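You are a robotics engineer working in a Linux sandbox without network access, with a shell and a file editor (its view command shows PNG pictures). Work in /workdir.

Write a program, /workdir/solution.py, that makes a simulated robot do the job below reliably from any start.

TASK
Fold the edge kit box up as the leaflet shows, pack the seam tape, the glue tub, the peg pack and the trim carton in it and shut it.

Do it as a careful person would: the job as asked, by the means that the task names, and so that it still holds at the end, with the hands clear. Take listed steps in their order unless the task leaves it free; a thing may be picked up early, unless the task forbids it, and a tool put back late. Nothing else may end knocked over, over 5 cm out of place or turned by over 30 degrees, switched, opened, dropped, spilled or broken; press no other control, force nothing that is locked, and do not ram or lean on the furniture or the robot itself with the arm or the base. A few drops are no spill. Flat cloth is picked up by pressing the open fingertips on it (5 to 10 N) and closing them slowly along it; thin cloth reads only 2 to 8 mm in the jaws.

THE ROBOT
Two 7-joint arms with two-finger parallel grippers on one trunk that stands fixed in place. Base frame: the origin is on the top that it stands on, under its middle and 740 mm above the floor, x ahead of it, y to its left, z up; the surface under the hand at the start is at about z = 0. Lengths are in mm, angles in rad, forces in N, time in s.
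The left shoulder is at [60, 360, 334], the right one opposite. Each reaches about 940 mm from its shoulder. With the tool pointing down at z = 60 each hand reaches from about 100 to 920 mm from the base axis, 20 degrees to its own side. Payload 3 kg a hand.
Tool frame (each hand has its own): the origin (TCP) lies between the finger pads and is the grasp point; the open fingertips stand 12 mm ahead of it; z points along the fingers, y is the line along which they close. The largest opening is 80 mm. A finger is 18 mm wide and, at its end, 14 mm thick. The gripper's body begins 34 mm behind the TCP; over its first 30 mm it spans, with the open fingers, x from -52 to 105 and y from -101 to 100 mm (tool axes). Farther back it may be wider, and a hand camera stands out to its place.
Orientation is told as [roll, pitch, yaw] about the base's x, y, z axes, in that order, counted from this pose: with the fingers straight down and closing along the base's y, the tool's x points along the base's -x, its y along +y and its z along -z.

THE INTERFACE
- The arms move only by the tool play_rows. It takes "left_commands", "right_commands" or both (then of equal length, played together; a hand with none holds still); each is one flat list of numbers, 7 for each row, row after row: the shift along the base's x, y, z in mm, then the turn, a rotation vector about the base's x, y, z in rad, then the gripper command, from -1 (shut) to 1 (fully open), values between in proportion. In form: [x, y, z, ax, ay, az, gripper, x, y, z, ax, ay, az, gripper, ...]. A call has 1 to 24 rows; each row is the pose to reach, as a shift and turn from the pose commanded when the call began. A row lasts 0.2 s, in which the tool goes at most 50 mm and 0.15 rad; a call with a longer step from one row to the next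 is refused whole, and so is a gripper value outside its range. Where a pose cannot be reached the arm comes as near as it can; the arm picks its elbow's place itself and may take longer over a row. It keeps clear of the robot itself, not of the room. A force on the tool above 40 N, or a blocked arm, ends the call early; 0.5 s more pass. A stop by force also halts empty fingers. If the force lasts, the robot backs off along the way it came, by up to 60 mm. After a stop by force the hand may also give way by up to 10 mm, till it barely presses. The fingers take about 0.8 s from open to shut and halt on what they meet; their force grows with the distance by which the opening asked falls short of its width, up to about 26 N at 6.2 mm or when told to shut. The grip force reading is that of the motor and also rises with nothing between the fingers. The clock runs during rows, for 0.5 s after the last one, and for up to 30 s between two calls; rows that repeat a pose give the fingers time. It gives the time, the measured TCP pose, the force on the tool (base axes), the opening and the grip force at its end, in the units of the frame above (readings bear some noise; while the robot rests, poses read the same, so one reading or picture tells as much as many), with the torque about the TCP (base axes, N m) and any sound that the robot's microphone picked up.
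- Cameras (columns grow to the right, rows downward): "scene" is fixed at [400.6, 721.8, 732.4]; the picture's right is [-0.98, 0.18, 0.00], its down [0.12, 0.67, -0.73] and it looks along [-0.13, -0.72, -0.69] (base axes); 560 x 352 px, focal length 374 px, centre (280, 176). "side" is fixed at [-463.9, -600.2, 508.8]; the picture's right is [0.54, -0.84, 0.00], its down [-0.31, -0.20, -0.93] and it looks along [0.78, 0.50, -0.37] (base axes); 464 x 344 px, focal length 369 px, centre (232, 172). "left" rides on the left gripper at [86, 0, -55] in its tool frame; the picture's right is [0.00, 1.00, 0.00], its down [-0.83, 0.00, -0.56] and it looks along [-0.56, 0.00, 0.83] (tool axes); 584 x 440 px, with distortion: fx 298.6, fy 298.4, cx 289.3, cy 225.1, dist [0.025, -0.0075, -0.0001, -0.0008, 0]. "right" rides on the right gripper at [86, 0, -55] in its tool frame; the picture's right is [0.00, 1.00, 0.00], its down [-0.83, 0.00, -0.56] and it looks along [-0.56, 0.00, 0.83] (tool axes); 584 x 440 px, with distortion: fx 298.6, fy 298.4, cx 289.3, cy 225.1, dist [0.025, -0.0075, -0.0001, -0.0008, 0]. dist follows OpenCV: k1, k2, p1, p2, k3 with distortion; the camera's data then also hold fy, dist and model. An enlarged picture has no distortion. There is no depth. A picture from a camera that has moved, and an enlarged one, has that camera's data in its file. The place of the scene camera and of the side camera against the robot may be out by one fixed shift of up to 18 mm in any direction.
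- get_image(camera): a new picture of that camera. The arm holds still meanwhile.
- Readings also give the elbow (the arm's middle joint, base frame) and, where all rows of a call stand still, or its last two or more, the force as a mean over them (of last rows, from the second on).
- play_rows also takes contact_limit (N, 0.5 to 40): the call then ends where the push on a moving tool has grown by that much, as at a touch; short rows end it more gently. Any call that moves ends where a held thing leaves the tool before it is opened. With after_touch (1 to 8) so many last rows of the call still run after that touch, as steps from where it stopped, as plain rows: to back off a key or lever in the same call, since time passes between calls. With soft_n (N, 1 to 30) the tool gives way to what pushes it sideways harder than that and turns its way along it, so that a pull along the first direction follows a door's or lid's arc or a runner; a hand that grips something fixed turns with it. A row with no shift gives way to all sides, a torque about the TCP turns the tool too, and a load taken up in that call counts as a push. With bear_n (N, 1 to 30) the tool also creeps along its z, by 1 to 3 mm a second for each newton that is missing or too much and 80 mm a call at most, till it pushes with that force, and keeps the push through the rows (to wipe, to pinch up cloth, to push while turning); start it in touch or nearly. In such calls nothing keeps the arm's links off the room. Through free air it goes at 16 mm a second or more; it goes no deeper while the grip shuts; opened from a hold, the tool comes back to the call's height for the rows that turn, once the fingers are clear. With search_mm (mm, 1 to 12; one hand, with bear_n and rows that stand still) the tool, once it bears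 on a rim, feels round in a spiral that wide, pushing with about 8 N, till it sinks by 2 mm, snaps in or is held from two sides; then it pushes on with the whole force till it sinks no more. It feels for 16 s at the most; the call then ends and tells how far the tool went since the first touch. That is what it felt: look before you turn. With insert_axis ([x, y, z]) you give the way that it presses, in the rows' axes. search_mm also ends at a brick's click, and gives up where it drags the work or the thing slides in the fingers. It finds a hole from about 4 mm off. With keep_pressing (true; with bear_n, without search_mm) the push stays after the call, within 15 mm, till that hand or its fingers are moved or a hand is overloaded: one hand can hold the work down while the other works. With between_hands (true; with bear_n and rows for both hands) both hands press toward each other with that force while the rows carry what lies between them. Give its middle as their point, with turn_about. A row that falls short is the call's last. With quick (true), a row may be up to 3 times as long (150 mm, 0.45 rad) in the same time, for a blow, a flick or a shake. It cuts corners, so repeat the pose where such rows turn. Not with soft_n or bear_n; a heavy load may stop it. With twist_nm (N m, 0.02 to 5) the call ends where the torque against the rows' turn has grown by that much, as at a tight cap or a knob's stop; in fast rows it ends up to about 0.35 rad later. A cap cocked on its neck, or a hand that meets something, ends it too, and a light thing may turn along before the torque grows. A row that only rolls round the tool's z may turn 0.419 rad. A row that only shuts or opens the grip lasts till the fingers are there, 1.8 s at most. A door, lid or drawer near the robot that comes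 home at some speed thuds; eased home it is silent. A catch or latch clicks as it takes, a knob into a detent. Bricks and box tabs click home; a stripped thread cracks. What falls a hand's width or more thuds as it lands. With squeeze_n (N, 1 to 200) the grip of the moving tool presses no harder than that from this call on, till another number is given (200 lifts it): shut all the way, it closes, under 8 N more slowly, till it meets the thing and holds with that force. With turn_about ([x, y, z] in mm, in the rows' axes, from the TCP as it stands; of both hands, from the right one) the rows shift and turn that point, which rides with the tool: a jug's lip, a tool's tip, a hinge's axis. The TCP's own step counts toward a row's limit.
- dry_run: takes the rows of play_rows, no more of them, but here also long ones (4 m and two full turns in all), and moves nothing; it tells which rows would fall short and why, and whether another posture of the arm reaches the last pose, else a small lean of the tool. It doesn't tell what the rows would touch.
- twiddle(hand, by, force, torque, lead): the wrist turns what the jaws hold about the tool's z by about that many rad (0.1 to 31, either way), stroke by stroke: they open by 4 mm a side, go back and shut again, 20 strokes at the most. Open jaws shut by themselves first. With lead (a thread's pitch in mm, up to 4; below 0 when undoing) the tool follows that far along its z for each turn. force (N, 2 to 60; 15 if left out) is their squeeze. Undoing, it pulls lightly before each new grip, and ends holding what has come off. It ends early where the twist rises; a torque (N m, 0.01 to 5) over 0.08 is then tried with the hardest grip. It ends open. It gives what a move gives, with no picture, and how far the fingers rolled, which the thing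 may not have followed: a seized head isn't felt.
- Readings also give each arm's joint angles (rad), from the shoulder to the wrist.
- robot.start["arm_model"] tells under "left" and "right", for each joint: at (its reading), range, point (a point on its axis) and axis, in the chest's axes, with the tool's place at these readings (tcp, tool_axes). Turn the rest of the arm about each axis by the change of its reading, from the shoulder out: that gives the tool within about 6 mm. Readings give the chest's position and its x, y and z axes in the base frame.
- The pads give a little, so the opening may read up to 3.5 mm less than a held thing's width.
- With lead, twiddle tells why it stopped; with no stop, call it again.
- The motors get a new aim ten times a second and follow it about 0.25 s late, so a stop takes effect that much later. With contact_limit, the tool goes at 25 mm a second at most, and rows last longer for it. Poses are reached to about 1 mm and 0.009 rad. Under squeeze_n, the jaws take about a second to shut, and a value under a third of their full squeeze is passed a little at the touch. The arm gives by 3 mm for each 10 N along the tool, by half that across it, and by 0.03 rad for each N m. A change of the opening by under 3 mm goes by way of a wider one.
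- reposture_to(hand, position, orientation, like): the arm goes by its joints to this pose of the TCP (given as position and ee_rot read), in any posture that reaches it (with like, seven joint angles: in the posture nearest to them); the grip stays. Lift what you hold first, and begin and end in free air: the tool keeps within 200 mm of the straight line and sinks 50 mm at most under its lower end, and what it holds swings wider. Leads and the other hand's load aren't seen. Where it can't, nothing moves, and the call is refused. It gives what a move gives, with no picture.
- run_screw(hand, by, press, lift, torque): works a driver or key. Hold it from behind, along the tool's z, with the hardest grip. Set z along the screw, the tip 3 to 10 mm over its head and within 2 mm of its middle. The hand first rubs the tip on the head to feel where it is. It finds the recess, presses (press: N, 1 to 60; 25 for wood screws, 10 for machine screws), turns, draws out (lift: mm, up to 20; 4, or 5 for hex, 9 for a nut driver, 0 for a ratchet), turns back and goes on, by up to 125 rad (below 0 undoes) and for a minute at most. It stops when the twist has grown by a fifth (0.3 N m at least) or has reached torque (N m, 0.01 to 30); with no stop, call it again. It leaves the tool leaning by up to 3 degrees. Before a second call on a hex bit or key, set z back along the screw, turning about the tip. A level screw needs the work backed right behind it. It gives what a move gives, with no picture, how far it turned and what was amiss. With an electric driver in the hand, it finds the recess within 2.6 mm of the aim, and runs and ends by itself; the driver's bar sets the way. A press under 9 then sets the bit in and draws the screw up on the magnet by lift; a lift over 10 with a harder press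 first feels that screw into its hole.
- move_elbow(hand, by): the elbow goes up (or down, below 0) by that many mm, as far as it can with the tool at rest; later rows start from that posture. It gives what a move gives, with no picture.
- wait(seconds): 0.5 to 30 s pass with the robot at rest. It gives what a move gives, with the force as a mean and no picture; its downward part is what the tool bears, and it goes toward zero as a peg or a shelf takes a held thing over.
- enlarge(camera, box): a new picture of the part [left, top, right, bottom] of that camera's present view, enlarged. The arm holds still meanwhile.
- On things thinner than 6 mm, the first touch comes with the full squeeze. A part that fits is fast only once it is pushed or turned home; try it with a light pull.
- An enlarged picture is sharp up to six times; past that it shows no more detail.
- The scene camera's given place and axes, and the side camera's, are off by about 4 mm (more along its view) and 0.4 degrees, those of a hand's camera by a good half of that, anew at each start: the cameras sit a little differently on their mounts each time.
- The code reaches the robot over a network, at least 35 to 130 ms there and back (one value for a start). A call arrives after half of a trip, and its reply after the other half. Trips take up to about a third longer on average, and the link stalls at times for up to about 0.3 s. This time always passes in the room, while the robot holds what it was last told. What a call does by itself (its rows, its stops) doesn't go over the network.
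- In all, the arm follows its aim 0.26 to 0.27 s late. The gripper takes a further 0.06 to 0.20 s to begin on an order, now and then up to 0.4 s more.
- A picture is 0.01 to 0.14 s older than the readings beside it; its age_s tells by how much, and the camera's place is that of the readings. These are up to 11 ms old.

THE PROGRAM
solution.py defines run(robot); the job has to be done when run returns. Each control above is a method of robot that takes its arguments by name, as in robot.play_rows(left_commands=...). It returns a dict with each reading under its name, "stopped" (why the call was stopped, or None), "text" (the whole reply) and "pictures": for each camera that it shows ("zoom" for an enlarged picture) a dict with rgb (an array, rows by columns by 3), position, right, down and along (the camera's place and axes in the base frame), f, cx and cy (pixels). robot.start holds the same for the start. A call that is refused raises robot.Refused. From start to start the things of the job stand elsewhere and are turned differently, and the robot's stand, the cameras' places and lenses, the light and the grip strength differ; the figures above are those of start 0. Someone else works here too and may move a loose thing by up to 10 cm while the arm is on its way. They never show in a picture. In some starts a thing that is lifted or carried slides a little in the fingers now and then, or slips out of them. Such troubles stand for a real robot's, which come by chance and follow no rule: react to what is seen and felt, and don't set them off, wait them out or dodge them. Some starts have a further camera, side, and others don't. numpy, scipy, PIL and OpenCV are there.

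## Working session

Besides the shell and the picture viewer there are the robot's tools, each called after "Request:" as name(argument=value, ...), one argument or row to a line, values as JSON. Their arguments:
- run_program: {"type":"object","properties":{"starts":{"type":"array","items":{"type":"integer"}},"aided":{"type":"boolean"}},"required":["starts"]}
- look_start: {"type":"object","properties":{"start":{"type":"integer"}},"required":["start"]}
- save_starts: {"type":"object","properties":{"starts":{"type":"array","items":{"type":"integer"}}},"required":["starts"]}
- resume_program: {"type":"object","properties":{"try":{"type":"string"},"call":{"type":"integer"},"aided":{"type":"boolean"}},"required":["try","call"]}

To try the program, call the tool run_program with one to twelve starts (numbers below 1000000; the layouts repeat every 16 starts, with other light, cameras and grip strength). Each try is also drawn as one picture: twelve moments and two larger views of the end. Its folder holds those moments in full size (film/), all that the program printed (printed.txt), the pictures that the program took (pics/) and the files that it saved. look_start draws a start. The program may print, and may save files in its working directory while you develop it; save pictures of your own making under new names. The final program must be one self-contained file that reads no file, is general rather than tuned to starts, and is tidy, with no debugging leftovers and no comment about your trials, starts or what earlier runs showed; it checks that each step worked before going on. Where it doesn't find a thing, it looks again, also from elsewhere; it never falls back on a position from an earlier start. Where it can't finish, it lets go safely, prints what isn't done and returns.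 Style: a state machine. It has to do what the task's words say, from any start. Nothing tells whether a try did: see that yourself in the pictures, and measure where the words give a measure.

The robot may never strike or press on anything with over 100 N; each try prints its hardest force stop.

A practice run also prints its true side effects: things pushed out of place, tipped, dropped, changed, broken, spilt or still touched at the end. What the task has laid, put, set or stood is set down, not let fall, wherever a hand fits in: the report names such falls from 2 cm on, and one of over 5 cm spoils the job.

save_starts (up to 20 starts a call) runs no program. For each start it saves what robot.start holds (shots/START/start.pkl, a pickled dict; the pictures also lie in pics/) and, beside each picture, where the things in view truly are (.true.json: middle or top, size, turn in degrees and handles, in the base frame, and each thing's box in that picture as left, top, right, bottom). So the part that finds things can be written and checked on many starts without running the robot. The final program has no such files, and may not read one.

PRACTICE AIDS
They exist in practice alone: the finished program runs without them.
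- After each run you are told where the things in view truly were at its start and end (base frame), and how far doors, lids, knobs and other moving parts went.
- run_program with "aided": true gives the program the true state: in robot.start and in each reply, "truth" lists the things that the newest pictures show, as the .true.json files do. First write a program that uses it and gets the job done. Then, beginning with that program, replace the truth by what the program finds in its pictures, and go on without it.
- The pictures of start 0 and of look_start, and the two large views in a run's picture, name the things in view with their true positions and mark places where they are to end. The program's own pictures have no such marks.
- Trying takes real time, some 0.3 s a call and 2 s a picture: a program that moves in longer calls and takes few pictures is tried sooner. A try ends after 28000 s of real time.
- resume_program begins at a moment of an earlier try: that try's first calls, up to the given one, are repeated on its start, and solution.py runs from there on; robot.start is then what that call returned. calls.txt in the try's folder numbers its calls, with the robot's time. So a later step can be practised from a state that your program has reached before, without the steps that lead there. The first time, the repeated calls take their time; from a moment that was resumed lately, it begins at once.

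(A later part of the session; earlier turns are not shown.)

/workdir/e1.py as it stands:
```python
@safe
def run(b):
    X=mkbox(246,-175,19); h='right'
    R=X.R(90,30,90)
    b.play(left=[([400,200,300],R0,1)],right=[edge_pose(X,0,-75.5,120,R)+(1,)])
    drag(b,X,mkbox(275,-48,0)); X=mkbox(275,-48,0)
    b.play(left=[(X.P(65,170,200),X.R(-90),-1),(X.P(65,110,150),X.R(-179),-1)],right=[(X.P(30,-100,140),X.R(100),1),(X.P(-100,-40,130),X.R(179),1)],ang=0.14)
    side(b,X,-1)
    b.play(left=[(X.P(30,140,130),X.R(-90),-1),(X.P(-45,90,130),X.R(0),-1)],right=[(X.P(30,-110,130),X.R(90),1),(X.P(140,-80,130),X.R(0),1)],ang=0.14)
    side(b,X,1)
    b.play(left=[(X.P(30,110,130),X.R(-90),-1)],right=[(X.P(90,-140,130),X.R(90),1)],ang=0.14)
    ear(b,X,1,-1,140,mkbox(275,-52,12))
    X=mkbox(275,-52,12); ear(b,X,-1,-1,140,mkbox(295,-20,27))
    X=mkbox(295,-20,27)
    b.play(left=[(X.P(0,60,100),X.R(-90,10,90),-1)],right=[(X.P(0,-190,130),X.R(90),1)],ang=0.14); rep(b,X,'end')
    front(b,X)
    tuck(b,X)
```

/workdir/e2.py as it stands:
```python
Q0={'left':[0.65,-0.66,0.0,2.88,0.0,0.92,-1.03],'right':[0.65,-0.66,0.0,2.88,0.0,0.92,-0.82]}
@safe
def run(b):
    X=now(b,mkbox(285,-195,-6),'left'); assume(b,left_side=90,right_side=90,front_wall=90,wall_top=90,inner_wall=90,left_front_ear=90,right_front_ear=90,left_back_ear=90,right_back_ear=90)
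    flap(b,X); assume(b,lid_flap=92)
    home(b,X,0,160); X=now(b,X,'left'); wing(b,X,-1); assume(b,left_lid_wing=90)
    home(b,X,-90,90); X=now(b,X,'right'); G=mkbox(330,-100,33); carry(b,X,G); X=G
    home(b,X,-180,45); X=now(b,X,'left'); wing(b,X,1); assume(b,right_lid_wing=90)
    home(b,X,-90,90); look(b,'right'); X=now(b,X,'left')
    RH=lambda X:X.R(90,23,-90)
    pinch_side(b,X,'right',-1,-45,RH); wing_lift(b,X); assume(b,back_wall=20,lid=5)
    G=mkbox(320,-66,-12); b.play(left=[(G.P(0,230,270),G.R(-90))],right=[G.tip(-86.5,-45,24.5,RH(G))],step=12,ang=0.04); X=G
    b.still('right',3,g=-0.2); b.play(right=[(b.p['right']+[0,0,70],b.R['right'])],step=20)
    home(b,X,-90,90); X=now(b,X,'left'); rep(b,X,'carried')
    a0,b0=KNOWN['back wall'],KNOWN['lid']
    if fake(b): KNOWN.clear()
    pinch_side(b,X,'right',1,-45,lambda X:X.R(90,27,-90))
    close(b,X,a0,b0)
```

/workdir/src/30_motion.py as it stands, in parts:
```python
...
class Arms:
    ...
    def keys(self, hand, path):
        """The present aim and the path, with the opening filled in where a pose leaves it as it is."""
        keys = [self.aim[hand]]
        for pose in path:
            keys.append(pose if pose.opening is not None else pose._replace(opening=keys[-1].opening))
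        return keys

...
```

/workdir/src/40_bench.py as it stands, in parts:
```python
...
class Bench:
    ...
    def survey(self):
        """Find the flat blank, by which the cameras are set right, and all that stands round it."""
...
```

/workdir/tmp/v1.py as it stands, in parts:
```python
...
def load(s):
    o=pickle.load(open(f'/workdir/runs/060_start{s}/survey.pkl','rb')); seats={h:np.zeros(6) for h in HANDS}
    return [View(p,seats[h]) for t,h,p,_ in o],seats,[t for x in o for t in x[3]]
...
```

```bash
cd /workdir; cat src/60_packing.py src/70_job.py
```

```text
# ---------------------------------------------------------------- handling the items

WORK_AREA = ((100, 330), (100, -300), (420, -300), (470, -230), (470, 330))
LANE = 370.0          # up to this x a hand may turn freely
NEAREST_WRIST = 295   # the wrist gets no nearer than this to its own shoulder's axis
GRIP_HEIGHT = 7.5     # of the fingertips over an item's foot
ITEM_SQUEEZE = 14
CARRY_HEIGHT = 32     # of an item's foot, which passes over the other items
OVER_THE_WALL = 62


def in_lane(pose):
    return moved(pose, (min(0.0, LANE - pose.p[0]), 0, 0))


def item_grip(item, place, R, opening, foot=0.0):
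    """The pose in which the fingers stand round the item, as low as the lower fingertip can go."""
    dip = (item.width / 2 + 7 + FINGER_THICK) * abs(R[2, 1]) + FINGER_HALF * abs(R[2, 0])
    return place.put((0, 0, foot + max(GRIP_HEIGHT, dip + 2) + 4), R, opening, (0, 0, TIP - 4))


class Packer:
    """The steps that move the items: out of the way at first, and into the box later."""

    def __init__(self, arms, bench):
        self.arms, self.bench, self.held, self.packed = arms, bench, None, []

    # -- planning

    def others(self, item):
        return TABLE.draw(*(footprint(other, place) for other, place in self.bench.places.items() if other != item))

    def open_spots(self, item):
        """The cells at which the upright right hand could set the item down and take it again."""
        bench, places = self.bench, TABLE.places()
        fingers = np.ones((25, 27), np.uint8)
        spots = cv2.erode(cv2.medianBlur(bench.bare, 5), fingers) > 0
        spots &= TABLE.grow(TABLE.draw(*plates(bench.box, bench.folds)), 50) == 0
        spots &= TABLE.grow(TABLE.draw(bench.leaflet.point([(*p, 0) for p in LEAFLET])), 125) == 0
        distance = np.linalg.norm(places[..., :2] - SHOULDER['right'], axis=2)
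        return spots & (distance > NEAREST_WRIST + 15) & (distance < 700) & (places[..., 0] > 250)

    def parking_spots(self, item):
        size = np.array([item.length, item.width]) // 8 * 2 + 1
        crowded = cv2.dilate(TABLE.grow(self.others(item), 27), np.ones(size, np.uint8))
        spots = self.open_spots(item) & (crowded == 0) & (TABLE.grow(TABLE.draw(WORK_AREA), 42) == 0)
        return spots & (TABLE.places()[..., 0] < self.bench.wall - 66)

    def is_parked(self, item):
        return TABLE.at(TABLE.grow(np.uint8(self.parking_spots(item)), 10), self.bench.places[item].o) > 0

    def grips(self, hand, item):
        """The tool's orientations in which the item may be taken where it lies, the plainest first."""
        place, options = self.bench.places[item], []
        room = cv2.distanceTransform(1 - self.others(item), cv2.DIST_L2, 5) * TABLE.cell
        leans = [(0, 0), (12, 0), (22, 0), (32, 0)] + [(lean, aside) for lean, turn_ in ((20, 35), (13, 90))
                                                       for aside in (turn_, -turn_)]
        for yaw in range(0, 360, 15) if item.round else (place.yaw, place.yaw + 180):
            tips = [place.o[:2] + side * (item.width / 2 + 14) * heading(yaw + 90) for side in (-1, 1)]
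            gap = min(TABLE.at(room, tip) for tip in tips) - 10
            for lean, aside in leans:
                grip = item_grip(item, place, BASE.tool(yaw, lean, yaw + aside), 80)
                x, y = (grip.p - 215 * grip.R[:, 2])[:2] - SHOULDER[hand]
                twist = abs(wrap(yaw - math.degrees(math.atan2(y, x)) - 45 * SIDE[hand]))
                if gap > 0 and math.hypot(x, y) > NEAREST_WRIST and twist < 150 and self.bench.clears(grip):
                    cost = lean + 0.5 * abs(aside) + 0.04 * abs(wrap(yaw)) + 2 * max(0, 10 - gap)
                    options.append((cost, grip.R))
        return [R for _, R in sorted(options, key=lambda option: option[0])]

    def approach(self, hand, item, R):
        """The way to the pose from which the hand looks at the item before it takes it."""
        hover = raised(item_grip(item, self.bench.places[item], R, item.width + 20), 110)
        gate = raised(in_lane(hover), 70)
        return route(hand, self.arms.aim[hand], gate) + [hover]

    def reachable_grip(self, hand, item, upright):
        for R in self.grips(hand, item)[:14]:
            if upright and R[2, 2] > -0.999:
                continue
            grip = item_grip(item, self.bench.places[item], R, item.width + 20)
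            if self.arms.reaches(hand, self.approach(hand, item, R) + [grip]):
                return R
        return None

    # -- taking and setting down

    def spot(self, hand, item, foot=0.0):
        """Find the item in the hand's picture, about where it is thought to be. Tells whether it lay there."""
        known = self.bench.places[item]
        score, place = fit_item(self.bench.view(hand), item, known, foot)
        if score < (0.5 if foot else 0.85):
            raise Trouble(f'the {item.name} is not where it was')
        place = Frame(*place.o[:2], known.yaw + (0 if item.round else wrap(place.yaw - known.yaw, 0, 180)))
        self.bench.places[item] = place
        return np.linalg.norm(place.o - known.o) < 15 and abs(place.yaw - known.yaw) < 15

    def check_held(self):
        hand, item = self.held
        if not item.width - 6 < self.arms.width(hand) < item.width + 3:
            raise Trouble(f'the {item.name} is not between the fingers')

    def take(self, hand, item, R):
        """Grip the item and lift it. Gives the pose in which it was gripped."""
        arms, known = self.arms, self.bench.places[item]
        arms.move(hand, *self.approach(hand, item, R))
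        if not self.spot(hand, item):
            raise Trouble(f'the {item.name} has been moved')
        place = self.bench.places[item]
        grip = item_grip(item, place, turn_z(place.yaw - known.yaw) @ R, item.width + 16)
        arms.move(hand, raised(grip, item.height + 5))
        if arms.move(hand, grip, contact_limit=4, step=4):
            raise Trouble(f'a finger came down on something beside the {item.name}')
        arms.stay(hand, 2, 0, squeeze_n=ITEM_SQUEEZE)
        self.held = (hand, item)
        self.check_held()
        arms.move(hand, raised(grip, CARRY_HEIGHT, 0), step=10)
        self.check_held()
        return raised(grip, 0, 0)

    def lower(self, grip):
        """Lower the held item till it bears on something. Gives how far above the pose `grip` that was."""
        hand = self.held[0]
        self.check_held()
        if not self.arms.move(hand, raised(grip, 8), contact_limit=3, step=5):
            self.arms.move(hand, raised(grip, -6), contact_limit=2, step=1.5)
        return self.arms.pose(hand).p[2] - grip.p[2]

    def release(self, play):
        hand, item = self.held
        self.arms.stay(hand, 3, min(80, self.arms.width(hand) + play))
        self.held = None

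    def set_down(self, grip, place):
        hand, item = self.held
        self.lower(grip)
        self.release(16)
        self.bench.places[item] = place
        self.arms.move(hand, raised(grip, 110, item.width + 16), step=20)
        self.spot(hand, item)
        self.arms.move(hand, raised(in_lane(self.arms.aim[hand]), 70))

    def put_aside(self):
        """Set down whatever a hand still holds, where it is."""
        if self.held:
            hand = self.held[0]
            self.arms.sync(hand)
            self.arms.shift(hand, (self.arms.tip(hand)[2] - GRIP_HEIGHT + 3) * DOWN, contact_limit=2.5, step=3)
            self.release(8)

    # -- clearing the table

    def park(self, item, R):
        """Carry the item to a free spot outside the work area."""
        spots = TABLE.places()[self.parking_spots(item)]
        if not len(spots):
            raise Trouble(f'there is no room for the {item.name}')
        place = Frame(*spots[np.argmin(spots @ (0.25, 1, 0))][:2])
        goal = item_grip(item, place, TOOL_DOWN, 0)
        start = raised(self.take('right', item, R), CARRY_HEIGHT)
        turned = in_lane(raised(goal, CARRY_HEIGHT))
        self.arms.move('right', in_lane(start), *route('right', in_lane(start), turned), raised(goal, CARRY_HEIGHT), step=25)
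        self.set_down(goal, place)

    def fetch(self, hand, item, R):
        """Carry the item, without turning it, to the nearest spot at which the upright right hand can take it."""
        spots = TABLE.places()[self.open_spots(item) & (TABLE.grow(self.others(item), 70) == 0)]
        spots = spots[np.linalg.norm(spots[:, :2] - SHOULDER[hand], axis=1) < 720]
        if not len(spots):
            raise Trouble(f'there is no room for the {item.name}')
        spot = spots[np.argmin(np.linalg.norm(spots - self.bench.places[item].o, axis=1))]
        grip = self.take(hand, item, R)
        place = self.bench.places[item]
        goal = moved(grip, spot - place.o)
        self.arms.move(hand, raised(goal, CARRY_HEIGHT), step=25)
        self.set_down(goal, Frame(*spot[:2], place.yaw))

    def move_one(self, items):
        """Park one of the items, or else fetch one from where it is hard to take."""
        for item in items:
            R = self.reachable_grip('right', item, upright=True)
            if R is not None:
                return self.park(item, R)
        self.arms.home()
        for hand in ('right', 'left'):
            if hand == 'left':
                self.arms.travel(right=BASE.put((330, -580, 300), TOOL_DOWN))
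            for item in items:
                R = self.reachable_grip(hand, item, upright=False)
                if R is not None:
                    self.fetch(hand, item, R)
                    return self.arms.home()
        raise Trouble('no hand reaches the ' + ' or the '.join(item.name for item in items))

    def clear_table(self):
        for _ in range(3 * len(ITEMS)):
            in_the_way = [item for item in ITEMS if not self.is_parked(item)]
            if not in_the_way:
                return self.bench.look()
            self.move_one(in_the_way)
        raise Trouble('the table is not clear')

    # -- packing

    def slide(self, item, box):
        """Push the item along the floor with the shut fingers, which have no room to set it down by a wall."""
        def pusher(x, z):
            return box.put((x - math.copysign(item.width / 2 + FINGER_THICK, item.slide), item.berth[1], z), box.tool(90), 0)

        start = item.berth[0] - math.copysign(5, item.slide)
        self.arms.move('right', *[pusher(start, 42)] * 3, step=10)
        if self.arms.move('right', pusher(start, 11), contact_limit=3, step=5):
            raise Trouble(f'a finger came down on the {item.name}')
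        self.arms.move('right', pusher(item.berth[0] + item.slide, 11), contact_limit=4, step=4)
        self.arms.shift('right', -box.Q[:, 0] * math.copysign(3, item.slide), step=3)

    def check_packed(self, items):
        box = self.bench.box
        self.arms.rise(100, ['right'])
        self.arms.move('right', box.put((0, 0, 170), box.tool(90), 80))
        for item in items:
            self.spot('right', item, CARD)
            x, y, _ = box.local(footprint(item, self.bench.places[item])).T
            if np.abs(x).max() > 81 or y.min() < -70 or y.max() > 79:
                raise Trouble(f'the {item.name} is in the way of the lid')

    def pack(self, item):
        arms, box = self.arms, self.bench.box
        R = self.reachable_grip('right', item, upright=True)
        if R is None:
            self.move_one([item])
            return self.pack(item)
        start = raised(self.take('right', item, R), CARRY_HEIGHT)
        goal = item_grip(item, box.child(*item.berth), box.tool(90), 0, CARD)
        before = item_grip(item, box.child(70, -165), box.tool(90), 0, CARRY_HEIGHT)
        out = in_lane(moved(start, (0, min(0.0, before.p[1] - start.p[1]), 0)))
        arms.move('right', out, *route('right', out, before), step=25)
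        self.check_held()
        arms.move('right', raised(before, OVER_THE_WALL - CARRY_HEIGHT), raised(goal, OVER_THE_WALL - CARD), step=20)
        if self.lower(goal) > 10:
            raise Trouble(f'the {item.name} came down on something')
        self.release(8)
        arms.move('right', raised(goal, 32, arms.aim['right'].opening), step=8)
        if item.slide:
            self.slide(item, box)
        self.bench.places[item] = box.child(item.berth[0] + item.slide, item.berth[1], 90)
        self.check_packed([item])
        self.packed.append(item)
        self.bench.look()


# ---------------------------------------------------------------- the state machine

TRIES = 4


class Job:
    """Runs the states in turn. A state acts, checks what it did and raises Trouble if that is not right."""

    def __init__(self, robot):
        self.arms = Arms(robot)
        self.bench = Bench(self.arms)
        self.folder, self.packer = folder, packer = Folder(self.arms, self.bench), Packer(self.arms, self.bench)
        self.states = {
            'find everything': self.bench.survey,
            'clear the table': packer.clear_table,
            'fold up the left side': partial(folder.fold_side, 'left'),
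            'fold up the right side': partial(folder.fold_side, 'right'),
            'turn in the right front ear': partial(folder.fold_front_ear, 'right'),
            'turn in the left front ear': partial(folder.fold_front_ear, 'left'),
            'roll and lock the front wall': folder.fold_front,
            'turn in the back ears': folder.fold_back_ears,
            'crease the flap': folder.fold_flap,
            'crease the left wing': partial(folder.fold_wing, 'left'),
            'crease the right wing': partial(folder.fold_wing, 'right'),
            'lift the lid': folder.lift_lid,
            'raise the back wall': folder.raise_back_wall,
            **{'pack the ' + item.name: partial(self.pack, item) for item in ITEMS},
            'shut the lid': folder.shut_lid,
        }
        self.state = next(iter(self.states))

    def pack(self, item):
        self.folder.bring(PACK_AT)
        self.packer.pack(item)

    def let_go(self):
        """Set down what is held, open the fingers and draw the hands back."""
        arms = self.arms
        self.packer.put_aside()
        for hand in HANDS:
            arms.sync(hand)
            if arms.tip(hand)[2] < 170:
                arms.stay(hand, 3, min(80, arms.width(hand) + 12))
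                arms.shift(hand, -40 * arms.aim[hand].R[:, 2], step=8)
        arms.rise(200)

    def recover(self):
        self.let_go()
        if self.state == 'find everything':
            return
        if self.state.startswith(('clear', 'pack')):
            self.bench.find_items(self.bench.tour(), [item for item in ITEMS if item not in self.packer.packed])
        self.bench.look()

    def remaining(self):
        names = list(self.states)
        return names[names.index(self.state):]

    def run(self):
        failures = 0
        while self.state:
            try:
                if failures:
                    self.recover()
                self.states[self.state]()
            except Trouble as trouble:
                failures += 1
                print(f'Could not {self.state}: {trouble}.')
                if failures == TRIES:
                    return self.give_up()
            else:
                self.state, failures = next(iter(self.remaining()[1:]), None), 0
        print('The box is folded, packed and shut.')

    def give_up(self):
        try:
            self.let_go()
        except Trouble as trouble:
            print(f'Could not draw the hands back: {trouble}.')
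        print('Not done: ' + ', '.join(self.remaining()) + '.')


def run(robot):
    Job(robot).run()
```

```bash
cd /workdir; cat fake.py; cat fk.sh; sed -n 1,60p armsim.py; grep -n "def true_box" -A28 base.py; grep -n "def clearance" -A25 base.py; grep -n "def hand_sdf" -B12 -A16 base.py; nproc; free -g
```

```text
"""Kinematic stand-in for the robot: postures, reach and arm-arm gaps."""
import numpy as np, math, pickle
from scipy.spatial.transform import Rotation as Rot
from kin import ARM
import armsim
R0=np.diag([-1.,1.,-1.]); HANDS=('left','right')
class Fake:
    class Refused(Exception): pass
    def __init__(s,n=1,q=None):
        S=pickle.load(open(f'/workdir/shots/{n}/start.pkl','rb'))
        s.q={h:np.array(q[h] if q else S[h+'_joint angles'],float) for h in HANDS}
        s.p={};s.R={};s.w={h:80. for h in HANDS}; s.t=0; s.worst=(999,); s.err=0; s.f={h:np.zeros(3) for h in HANDS}; s.truth=[]; s.body=(999,)
        for h in HANDS: s.p[h],s.R[h]=ARM[h].fk(s.q[h])[:2]
        s.start=dict(S); s.start.update(s.read()); s.fake=True
    def read(s,text=''):
        o={'clock':s.t,'stopped':None,'text':text,'pictures':{},'truth':s.truth}
        for h in HANDS:
            x,Q,P,A=ARM[h].fk(s.q[h])
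            o.update({h+'_position':list(x),h+'_ee_rot':list(Rot.from_matrix(Q@R0).as_euler('xyz')),h+'_force':list(s.f[h]),h+'_grip_width':s.w[h],h+'_finger_force':0,h+'_joint angles':[round(float(v),2) for v in s.q[h]],h+'_elbow':list(P[3]),h+'_ft_torque':[0,0,0]})
        return o
    def note(s):
        s.worst=min(s.worst,armsim.gap(s.q['left'],s.q['right']))
        for h in HANDS:
            for n,(a,b,r) in armsim.capsules(h,s.q[h]).items():
                d=armsim.segd(a,b,np.array([0,-15.,0]),np.array([0,-15.,700]))-r-25
                s.body=min(s.body,(d,h,n))
    def take(s):
        t=f'gap {s.worst[0]:.0f} '+'/'.join(s.worst[1:])+(f' ERR {s.err:.0f}' if s.err>1 else '')+(f' mast {s.body[0]:.0f} {s.body[1]}.{s.body[2]}' if s.body[0]<30 else '')
        s.worst=(999,); s.err=0; s.body=(999,); return t
    def play_rows(s,left_commands=None,right_commands=None,**kw):
        C={h:np.array(c).reshape(-1,7) for h,c in zip(HANDS,(left_commands,right_commands)) if c is not None}
        n=len(next(iter(C.values()))); assert n<=24
        for h,c in C.items():
            d=np.diff(np.vstack([np.zeros(3),c[:,:3]]),axis=0); assert np.linalg.norm(d,axis=1).max()<=50.01
        if 'contact_limit' in kw: n=max(1,n//2)
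        for i in range(n):
            for h,c in C.items():
                p=s.p[h]+c[i,:3]; R=Rot.from_rotvec(c[i,3:6]).as_matrix()@s.R[h]
                s.q[h],e=armsim.track(h,s.q[h],p,R); s.err=max(s.err,e); s.w[h]=40*(c[i,6]+1)
            if i%2 or i==n-1: s.note()
        for h,c in C.items():
            s.p[h]=s.p[h]+c[n-1,:3]; s.R[h]=Rot.from_rotvec(c[n-1,3:6]).as_matrix()@s.R[h]
            s.f[h]=-np.array(kw['insert_axis'],float)*kw['bear_n'] if 'insert_axis' in kw else np.zeros(3)
        s.t+=0.2*n+0.6; o=s.read()
        if 'contact_limit' in kw: o['stopped']='contact'
        return o
    def wait(s,seconds): s.t+=seconds; return s.read()
    def get_image(s,camera): return s.read()
    def reposture_to(s,hand,position,orientation,like):
        s.p[hand]=np.array(position); s.R[hand]=Rot.from_euler('xyz',orientation).as_matrix()@R0
        s.q[hand],e=armsim.track(hand,np.array(like,float),s.p[hand],s.R[hand]); s.t+=4; s.note(); return s.read()
#!/bin/sh
# run an experiment on the kinematic stand-in
cat base.py steps.py $1 > tmp/fake_sol.py
cat >> tmp/fake_sol.py <<'EOT'
import sys; sys.path.insert(0,'/workdir')
import fake as fake_
run(fake_.Fake(int(sys.argv[1]) if len(sys.argv)>1 else 1,globals().get('Q0')))
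EOT
cd tmp; shift; python3 fake_sol.py $@; cat log.txt
import numpy as np, math
from scipy.spatial.transform import Rotation as Rot
from kin import ARM
def track(h,q,p,R,W=np.ones(7),lam=1e-4,sub=1):
    A_=ARM[h]; lo=A_.rng[:,0]; hi=A_.rng[:,1]; q=q.copy()
    for k in range(30):
        x,Q,P,A=A_.fk(q); e=np.r_[(p-x)/1000,0.3*Rot.from_matrix(R@Q.T).as_rotvec()]
        if np.linalg.norm(e)<1e-4: break
        J=np.vstack([np.cross(A,x-P).T/1000,0.3*A.T]); w=W.copy()
        for _ in range(3):
            dq=w*(J.T@np.linalg.solve((J*w)@J.T+lam*np.eye(6),e)); bad=((q+dq<lo)|(q+dq>hi))&(w>0)
            if not bad.any(): break
            w[bad]=0
        dq*=min(1,0.1/np.abs(dq).max()); q=np.clip(q+dq,lo,hi)
    return q,np.linalg.norm(e)*1000
def capsules(h,q):
    x,R,P,A=ARM[h].fk(q); S=P[1]; E=P[3]; u=A[2]*np.sign(A[2]@(E-S))
    Wc=P[5]+A[5]*((P[4]-P[5])@A[5]); f=A[4]*np.sign(A[4]@(Wc-E)); sd=A[5]*SIDE[h]; z=R[:,2]
    F=x-207*z
    return {'up':(S,S+230*u,62),'elbow':(E-55*A[3],E+55*A[3],60),'fore':(Wc-320*f,Wc-210*f,60),'bulge':(Wc-200*f+70*sd,Wc+85*sd,42),
     'l6':(Wc-20*sd,Wc+60*sd,52),'l67':(Wc,F,48),'l7':(F-50*z,x-125*z,45),'hand':(x-67*z-70*R[:,1],x-67*z+70*R[:,1],31),'cam':(x-62*z+90*R[:,0],x-76*z,15)}
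SIDE={'left':-1,'right':1}
def segd(a,b,c,d):
    t=np.linspace(0,1,9)[:,None]; p=a+(b-a)*t; v=d-c; s=np.clip((p-c)@v/(v@v),0,1)[:,None]
    return np.linalg.norm(p-c-s*v,axis=1).min()
def gap(ql,qr,skip=('hand','cam')):
    L=capsules('left',ql); R=capsules('right',qr)
    return min((segd(*a[:2],*b[:2])-a[2]-b[2],n,m) for n,a in L.items() for m,b in R.items() if not(n in skip and m in skip))
174:def true_box(r):
175-    remember(r); X=Box(r); T=frames(KNOWN); a=[];w=[]
176-    C={'right side':(111,0),'left side':(-111,0),'front wall':(0,-106),'back wall':(0,106),'lid':(0,207),'wall top':(0,-134),'lid flap':(0,303.4)}
177-    for x in r['truth']:
178-        n=x['name'][13:]
179-        if x['name']=='edge kit box': a.append((0,0)); w.append(x['centre'][:2])
180-        elif n in C: a.append((T[n][0]@[*C[n],1.5]+T[n][1])[:2]); w.append(x['centre'][:2])
181-    if len(a)>2:
182-        a=np.array(a,float); w=np.array(w,float); a0=a-a.mean(0); w0=w-w.mean(0)
183-        X.yaw=math.atan2((a0[:,0]*w0[:,1]-a0[:,1]*w0[:,0]).sum(),(a0*w0).sum()); X.Q=Rz(X.yaw); X.o=np.r_[w.mean(0),0]-X.Q@np.r_[a.mean(0),0]
184-    return X
185-def wait(b,t): b.last=b.r.wait(seconds=t); b.n+=1
186-DOWN=[0,0,-1]
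152:def clearance(b,X):
153-    remember(b.last); T=frames(KNOWN); s=''
154-    H={h:(b.pos(h),b.rot(h)) for h in HANDS}
155-    for h,o in(HANDS,HANDS[::-1]):
156-        d,n=hand_sdf(HP@H[o][1].T+H[o][0],*H[h])
157-        if d<12: s+=f' !{h}.{n}-hand {d:.0f}'
158-        for pn in PAN:
159-            d,n=hand_sdf((OUT[pn]@T[pn][0].T+T[pn][1])@X.Q.T+X.o,*H[h])
160-            if d<4: s+=f' !{h[0]}.{n}-{pn} {d-1.5:.0f}'
161-    return s
162-def short(A):
163-    ab=lambda n:''.join(w[0] for w in n.split()).upper() if n not in('lid',) else 'LID'
164-    return ' '.join(f'{ab(k)}={v:.0f}' for k,v in A.items() if abs(v)>1.5)
165-T00=time.time()
166-def rep(b,X,tag,hs=HANDS):
167-    if type(b.r).__name__=='Fake':
168-        if not tag.startswith(('edge','handover','lift')): log(f't{b.last["clock"]:.0f}',tag[:22].ljust(22),b.r.take(),clearance(b,X),'L',b.last['left_joint angles'],'R',b.last['right_joint angles'])
169-        return
170-    f=lambda v:'('+','.join(f'{x:.1f}' for x in v)+')'
171-    c=clearance(b,X); bx=[x for x in b.last.get('truth') or [] if x['name']=='edge kit box']
172-    log(f'{b.n} t{b.last["clock"]:.0f}/{time.time()-T00:.0f}',tag,*[h[0].upper()+f(X.loc(b.pos(h)+12*b.rot(h)[:,2]))+' F'+f(X.Q.T@b.force(h)) for h in hs],'|',short({k:KNOWN[k] for k in PAN if k in KNOWN}),
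173-        f"| {bx[0]['centre'][0]:.0f},{bx[0]['centre'][1]:.0f},{bx[0]['yaw']:.0f}"+(f" t{bx[0]['tilt']}" if bx[0]['tilt'] else '') if bx else '',c,f"q5 {b.last['left_joint angles'][4]:.1f},{b.last['right_joint angles'][4]:.1f} el {np.linalg.norm(np.subtract(b.last['left_elbow'],b.last['right_elbow'])):.0f}")
174-def true_box(r):
175-    remember(r); X=Box(r); T=frames(KNOWN); a=[];w=[]
176-    C={'right side':(111,0),'left side':(-111,0),'front wall':(0,-106),'back wall':(0,106),'lid':(0,207),'wall top':(0,-134),'lid flap':(0,303.4)}
177-    for x in r['truth']:
122-    T={'base':(np.eye(3),np.zeros(3))}
123-    for n,(par,h,u,_) in PAN.items():
124-        if par:
125-            h=np.array([*h,1.5]); Q=rv(np.array([u[1],-u[0],0])*D(A.get(n,0))); R,t=T[par]; T[n]=(R@Q,t+R@(h-Q@h))
126-    return T
127-def outline(n,step=5):
128-    P=np.array(PAN[n][3],float); o=[]
129-    for a,b in zip(P,np.roll(P,-1,0)):
130-        k=max(1,int(np.linalg.norm(b-a)/step)); o+=[a+(b-a)*i/k for i in range(k)]
131-    return np.c_[np.array(o),np.full(len(o),1.5)]
132-OUT={n:outline(n) for n in PAN}
133-HB={'body':((0,0,-67),(20,102,33)),'mid':((0,0,-72),(31,55,28)),'small':((-40,0,-61),(12,18,19)),'cam':((90,0,-62),(15,18,18)),'brk':((50,0,-76),(30,8,12))}
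134:def hand_sdf(P,p,R):
135-    L=(P-p)@R; o={}
136-    for n,(c,h) in HB.items():
137-        q=np.abs(L-c)-h; o[n]=(np.linalg.norm(np.maximum(q,0),axis=1)+np.minimum(q.max(1),0)).min()
138-    o['wrist']=(np.linalg.norm(L-np.c_[np.zeros((len(L),2)),np.clip(L[:,2],-225,-135)],axis=1)-46).min()
139-    n=min(o,key=o.get); return o[n],n
140-def _hp():
141-    o=[]
142-    for c,h in HB.values():
143-        g=[np.linspace(-v,v,max(2,int(v/6)+1)) for v in h]; G=np.array(np.meshgrid(*g)).reshape(3,-1).T
144-        o.append(G[(np.abs(np.abs(G)-h)<1e-6).sum(1)>=2]+c)
145-    o.append([(46*math.cos(a),46*math.sin(a),z) for a in np.arange(0,6.28,0.4) for z in range(-260,-100,25)])
146-    return np.vstack(o)
147-HP=_hp()
148-KNOWN={}
149-def remember(r):
150-    for x in r.get('truth') or []:
2
               total        used        free      shared  buff/cache   available
Mem:               3           0           3           0           0           3
Swap:              0           0           0
```

```bash
cd /workdir; ls runs | tail -15; ls runs/060_start1; cat runs/060_start1/calls.txt | head -20; cat L.sh; grep -rn "mean force" base.py steps.py e1.py e2.py | head; python3 -c "
import json;d=json.load(open('shots/1/pics/'+sorted(__import__('os').listdir('shots/1/pics'))[0]));print(d)" | head -c 600; ls shots/1 shots/1/pics
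```

```text
053_start1
054_start1
055_start1
056_start1
057_start1
058_start1
059_start1
060_start0
060_start1
060_start10
060_start14
060_start15
060_start2
060_start5
060_start7
calls.txt
film
film.png
log.txt
pics
printed.txt
solution.py
survey.pkl
1 2.8 s play_rows
2 3.0 s get_image
3 3.1 s get_image
4 5.7 s play_rows
5 5.9 s get_image
6 6.0 s get_image
7 9.4 s play_rows
8 9.6 s get_image
9 9.7 s get_image
10 13.8 s play_rows
11 13.9 s get_image
12 14.0 s get_image
#!/bin/bash
cat $(ls -d /workdir/runs/* | tail -1)/log.txt | sed -e 's/ !l.body-[a-z ]* -\?[0-9]*//g' | cut -c1-230
base.py:27:    def force(s,h): return np.array(s.last.get(h+'_mean force',s.last[h+'_force']),float)
{'position': [399.1, -10.1, 380.5], 'right': [0.002, 1.0, -0.0011], 'down': [0.8269, -0.001, 0.5624], 'along': [0.5624, -0.002, -0.8269], 'f': 298.6, 'cx': 289.3, 'cy': 225.1, 'fy': 298.4, 'dist': [0.025, -0.0075, -0.0001, -0.0008, 0], 'model': 'radial', 'age_s': 0.048}
shots/1:
pics
start.pkl

shots/1/pics:
000_left.json
000_left.png
000_left.true.json
000_right.json
000_right.png
000_right.true.json
000_scene.json
000_scene.png
000_scene.true.json
000_side.json
000_side.png
000_side.true.json
```

```bash
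cd /workdir; cat shots/1/pics/000_scene.true.json | python3 -c "
import json,sys
d=json.load(sys.stdin)
for x in (d if isinstance(d,list) else d.get('things',d)): print(x)" | cut -c1-330; sed -n 149,152p base.py; grep -n "class Box" -A12 base.py; cat tmp/v1.py | head -40; python3 - <<'E'
import pickle
d=pickle.load(open('/workdir/runs/060_start1/survey.pkl','rb'))
print(type(d), len(d))
x=d[0] if isinstance(d,list) else d
print(x.keys() if hasattr(x,'keys') else [type(a) for a in x])
E
```

```text
{'name': 'edge kit box', 'centre': [246.0, -175.0, 2.0], 'size': [173.0, 163.0, 3.0], 'yaw': 19.0, 'tilt': 0, 'foot_top_z': [0.0, 3.0], 'box': [218, 172, 287, 227]}
{'name': 'seam tape', 'centre': [248.0, -511.0, 10.0], 'size': [54.0, 54.0, 19.0], 'yaw': 173.0, 'tilt': 0, 'foot_top_z': [0.0, 19.0], 'box': [298, 120, 314, 135]}
{'name': 'edge kit box inside', 'top': [245.0, -173.0, 3.0], 'size': [146.0, 126.0], 'yaw': 19.0}
{'name': 'glue tub', 'centre': [141.0, -576.0, 12.0], 'size': [50.0, 50.0, 23.0], 'yaw': -8.0, 'tilt': 0, 'foot_top_z': [0.0, 23.0]}
{'name': 'peg pack', 'centre': [412.0, -487.0, 11.0], 'size': [80.0, 40.0, 22.0], 'yaw': 135.0, 'tilt': 0, 'foot_top_z': [0.0, 22.0], 'box': [256, 104, 271, 125]}
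{'name': 'trim carton', 'centre': [255.0, -629.0, 10.0], 'size': [70.0, 45.0, 20.0], 'yaw': 100.0, 'tilt': 0, 'foot_top_z': [0.0, 20.0], 'box': [311, 98, 320, 112]}
{'name': 'box leaflet', 'centre': [570.0, -217.0, 133.0], 'size': [420.0, 193.0, 265.0], 'yaw': -91.0, 'tilt': 0, 'foot_top_z': [0.0, 265.0], 'box': [91, 41, 241, 204]}
{'name': 'edge kit box right back ear', 'centre': [316.0, -39.0, 2.0], 'handles': [[305.0, -20.0, 2.0]], 'moves': 'turns', 'axis': [0.94, 0.33, 0.0], 'pivot': [325.0, -64.0, 2.0], 'now': 0.0, 'shut_open': [90.0, 0.0], 'box': [199, 212, 217, 232]}
{'name': 'edge kit box inner wall', 'centre': [299.0, -328.0, 2.0], 'handles': [[304.0, -343.0, 2.0]], 'moves': 'turns', 'axis': [-0.94, -0.33, 0.0], 'pivot': [291.0, -305.0, 2.0], 'now': 0.0, 'shut_open': [90.0, 0.0], 'box': [240, 148, 291, 167]}
{'name': 'edge kit box right side', 'centre': [351.0, -138.0, 2.0], 'moves': 'turns', 'axis': [0.33, -0.94, 0.0], 'pivot': [327.0, -147.0, 2.0], 'now': 0.0, 'shut_open': [90.0, 0.0], 'box': [202, 170, 234, 215]}
{'name': 'edge kit box wall top', 'centre': [290.0, -302.0, 2.0], 'moves': 'turns', 'axis': [-0.94, -0.33, 0.0], 'pivot': [288.0, -298.0, 2.0], 'now': -0.0, 'shut_open': [90.0, 0.0], 'box': [239, 159, 289, 168]}
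{'name': 'edge kit box right front ear', 'centre': [386.0, -240.0, 2.0], 'handles': [[389.0, -263.0, 2.0]], 'moves': 'turns', 'axis': [-0.94, -0.33, 0.0], 'pivot': [377.0, -212.0, 2.0], 'now': -0.0, 'shut_open': [90.0, 0.0], 'box': [220, 156, 238, 172]}
{'name': 'edge kit box right lid wing', 'centre': [272.0, 57.0, 2.0], 'handles': [[281.0, 72.0, 2.0]], 'moves': 'turns', 'axis': [0.33, -0.94, 0.0], 'pivot': [255.0, 48.0, 2.0], 'now': 0.0, 'shut_open': [90.0, 0.0], 'box': [183, 233, 213, 281]}
{'name': 'edge kit box front wall', 'centre': [280.0, -275.0, 2.0], 'moves': 'turns', 'axis': [-0.94, -0.33, 0.0], 'pivot': [272.0, -252.0, 2.0], 'now': -0.0, 'shut_open': [90.0, 0.0], 'box': [234, 160, 290, 181]}
{'name': 'edge kit box left front ear', 'centre': [176.0, -313.0, 2.0], 'handles': [[193.0, -331.0, 2.0]], 'moves': 'turns', 'axis': [-0.94, -0.33, 0.0], 'pivot': [166.0, -286.0, 2.0], 'now': -0.0, 'shut_open': [90.0, 0.0], 'box': [288, 167, 304, 184]}
{'name': 'edge kit box back wall', 'centre': [211.0, -75.0, 2.0], 'moves': 'turns', 'axis': [0.94, 0.33, 0.0], 'pivot': [219.0, -98.0, 2.0], 'now': -0.0, 'shut_open': [90.0, 0.0], 'box': [213, 216, 276, 243]}
def remember(r):
    for x in r.get('truth') or []:
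        if 'now' in x: KNOWN[x['name'][13:]]=x['now']
def clearance(b,X):
82:class Box:
83-    def __init__(s,r):
84-        b=[x for x in r['truth'] if x['name']=='edge kit box'][0]
85-        s.o=np.array([b['centre'][0],b['centre'][1],0.]); s.yaw=D(b['yaw']); s.Q=Rz(s.yaw)
86-    def P(s,x,y,z): return s.o+s.Q@np.array([x,y,z],float)
87-    def loc(s,p): return s.Q.T@(p-s.o)
88-    def R(s,yaw=0,lean=0,toward=0):
89-        t=D(toward); return s.Q@rv(np.array([-math.sin(t),math.cos(t),0])*D(lean))@Rz(D(yaw))@R0
90-    def tip(s,x,y,z,R): return (s.P(x,y,z)-12*R[:,2],R)
91-def look(b,cam,box=None):
92-    r=b.r.get_image(camera=cam) if box is None else b.r.enlarge(camera=cam,box=box)
93-    b.n+=1; b.last['truth']=r['truth']; return r
94-def zoom_at(b,cam,P,half):
import pickle,time,sys
exec(open('/workdir/src/10_geometry.py').read()); exec(open('/workdir/src/20_vision.py').read())
np.set_printoptions(precision=2,suppress=True,linewidth=200)
def truth_box(tr):
    C={'right side':(111,0),'left side':(-111,0),'front wall':(0,-106),'back wall':(0,106),'lid':(0,207),'wall top':(0,-134),'lid flap':(0,303.4),'':(0,0)}
    a=[];w=[]
    for x in {t['name']:t for t in tr}.values():
        if x['name'].startswith('edge kit box') and x['name'][13:] in C: a.append(C[x['name'][13:]]); w.append(x['centre'][:2])
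    a=np.array(a,float); w=np.array(w,float); a0=a-a.mean(0); w0=w-w.mean(0)
    yaw=math.degrees(math.atan2((a0[:,0]*w0[:,1]-a0[:,1]*w0[:,0]).sum(),(a0*w0).sum())); return Frame(*(w.mean(0)-turn_z(yaw)[:2,:2]@a.mean(0)),yaw)
def load(s):
    o=pickle.load(open(f'/workdir/runs/060_start{s}/survey.pkl','rb')); seats={h:np.zeros(6) for h in HANDS}
    return [View(p,seats[h]) for t,h,p,_ in o],seats,[t for x in o for t in x[3]]
if __name__=='__main__':
  E={}
  for s in(0,1,2,5,7,10,14,15):
    t=time.time(); V,seats,tr=load(s); T=truth_box(tr)
    B=search_box(V,{}); t1=time.time()-t
    f=fit_box(V,B,{},seats=list(seats.values()))
    print(s,'coarse',T.local(B.o)[:2],round(B.yaw-T.yaw,1),'fine',T.local(f.box.o)[:2],round(f.box.yaw-T.yaw,2),f.matched,round(f.share,2),*seats.values(),round(t1,1),round(time.time()-t,1))
    pts,ways=rims(f.box,{})
    for v in V:
        i,n,uv,_=v.edges(f.box,{},3); r=((uv-v.project(pts[i]))*n).sum(1)
        out=np.cross(ways[i],[0,0,1]); k=((v.project(pts[i]+out)-v.project(pts[i]))*n).sum(1)
        for a,b,c in zip(i,r,k): E.setdefault((list(PANELS)[RIM_PANEL[a]],tuple(np.round(RIM_WAY[a][:2],2).tolist())),[]).append((b,abs(c)))
  for k,v in E.items():
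    v=np.array(v)
    if len(v)>60: print(k,len(v),f'px {np.median(v[:,0]):.2f} mm {np.median(v[:,0]/v[:,1]):.2f} sd {np.std(v[:,0]):.2f}')
<class 'list'> 8
[<class 'str'>, <class 'str'>, <class 'dict'>, <class 'list'>]
```

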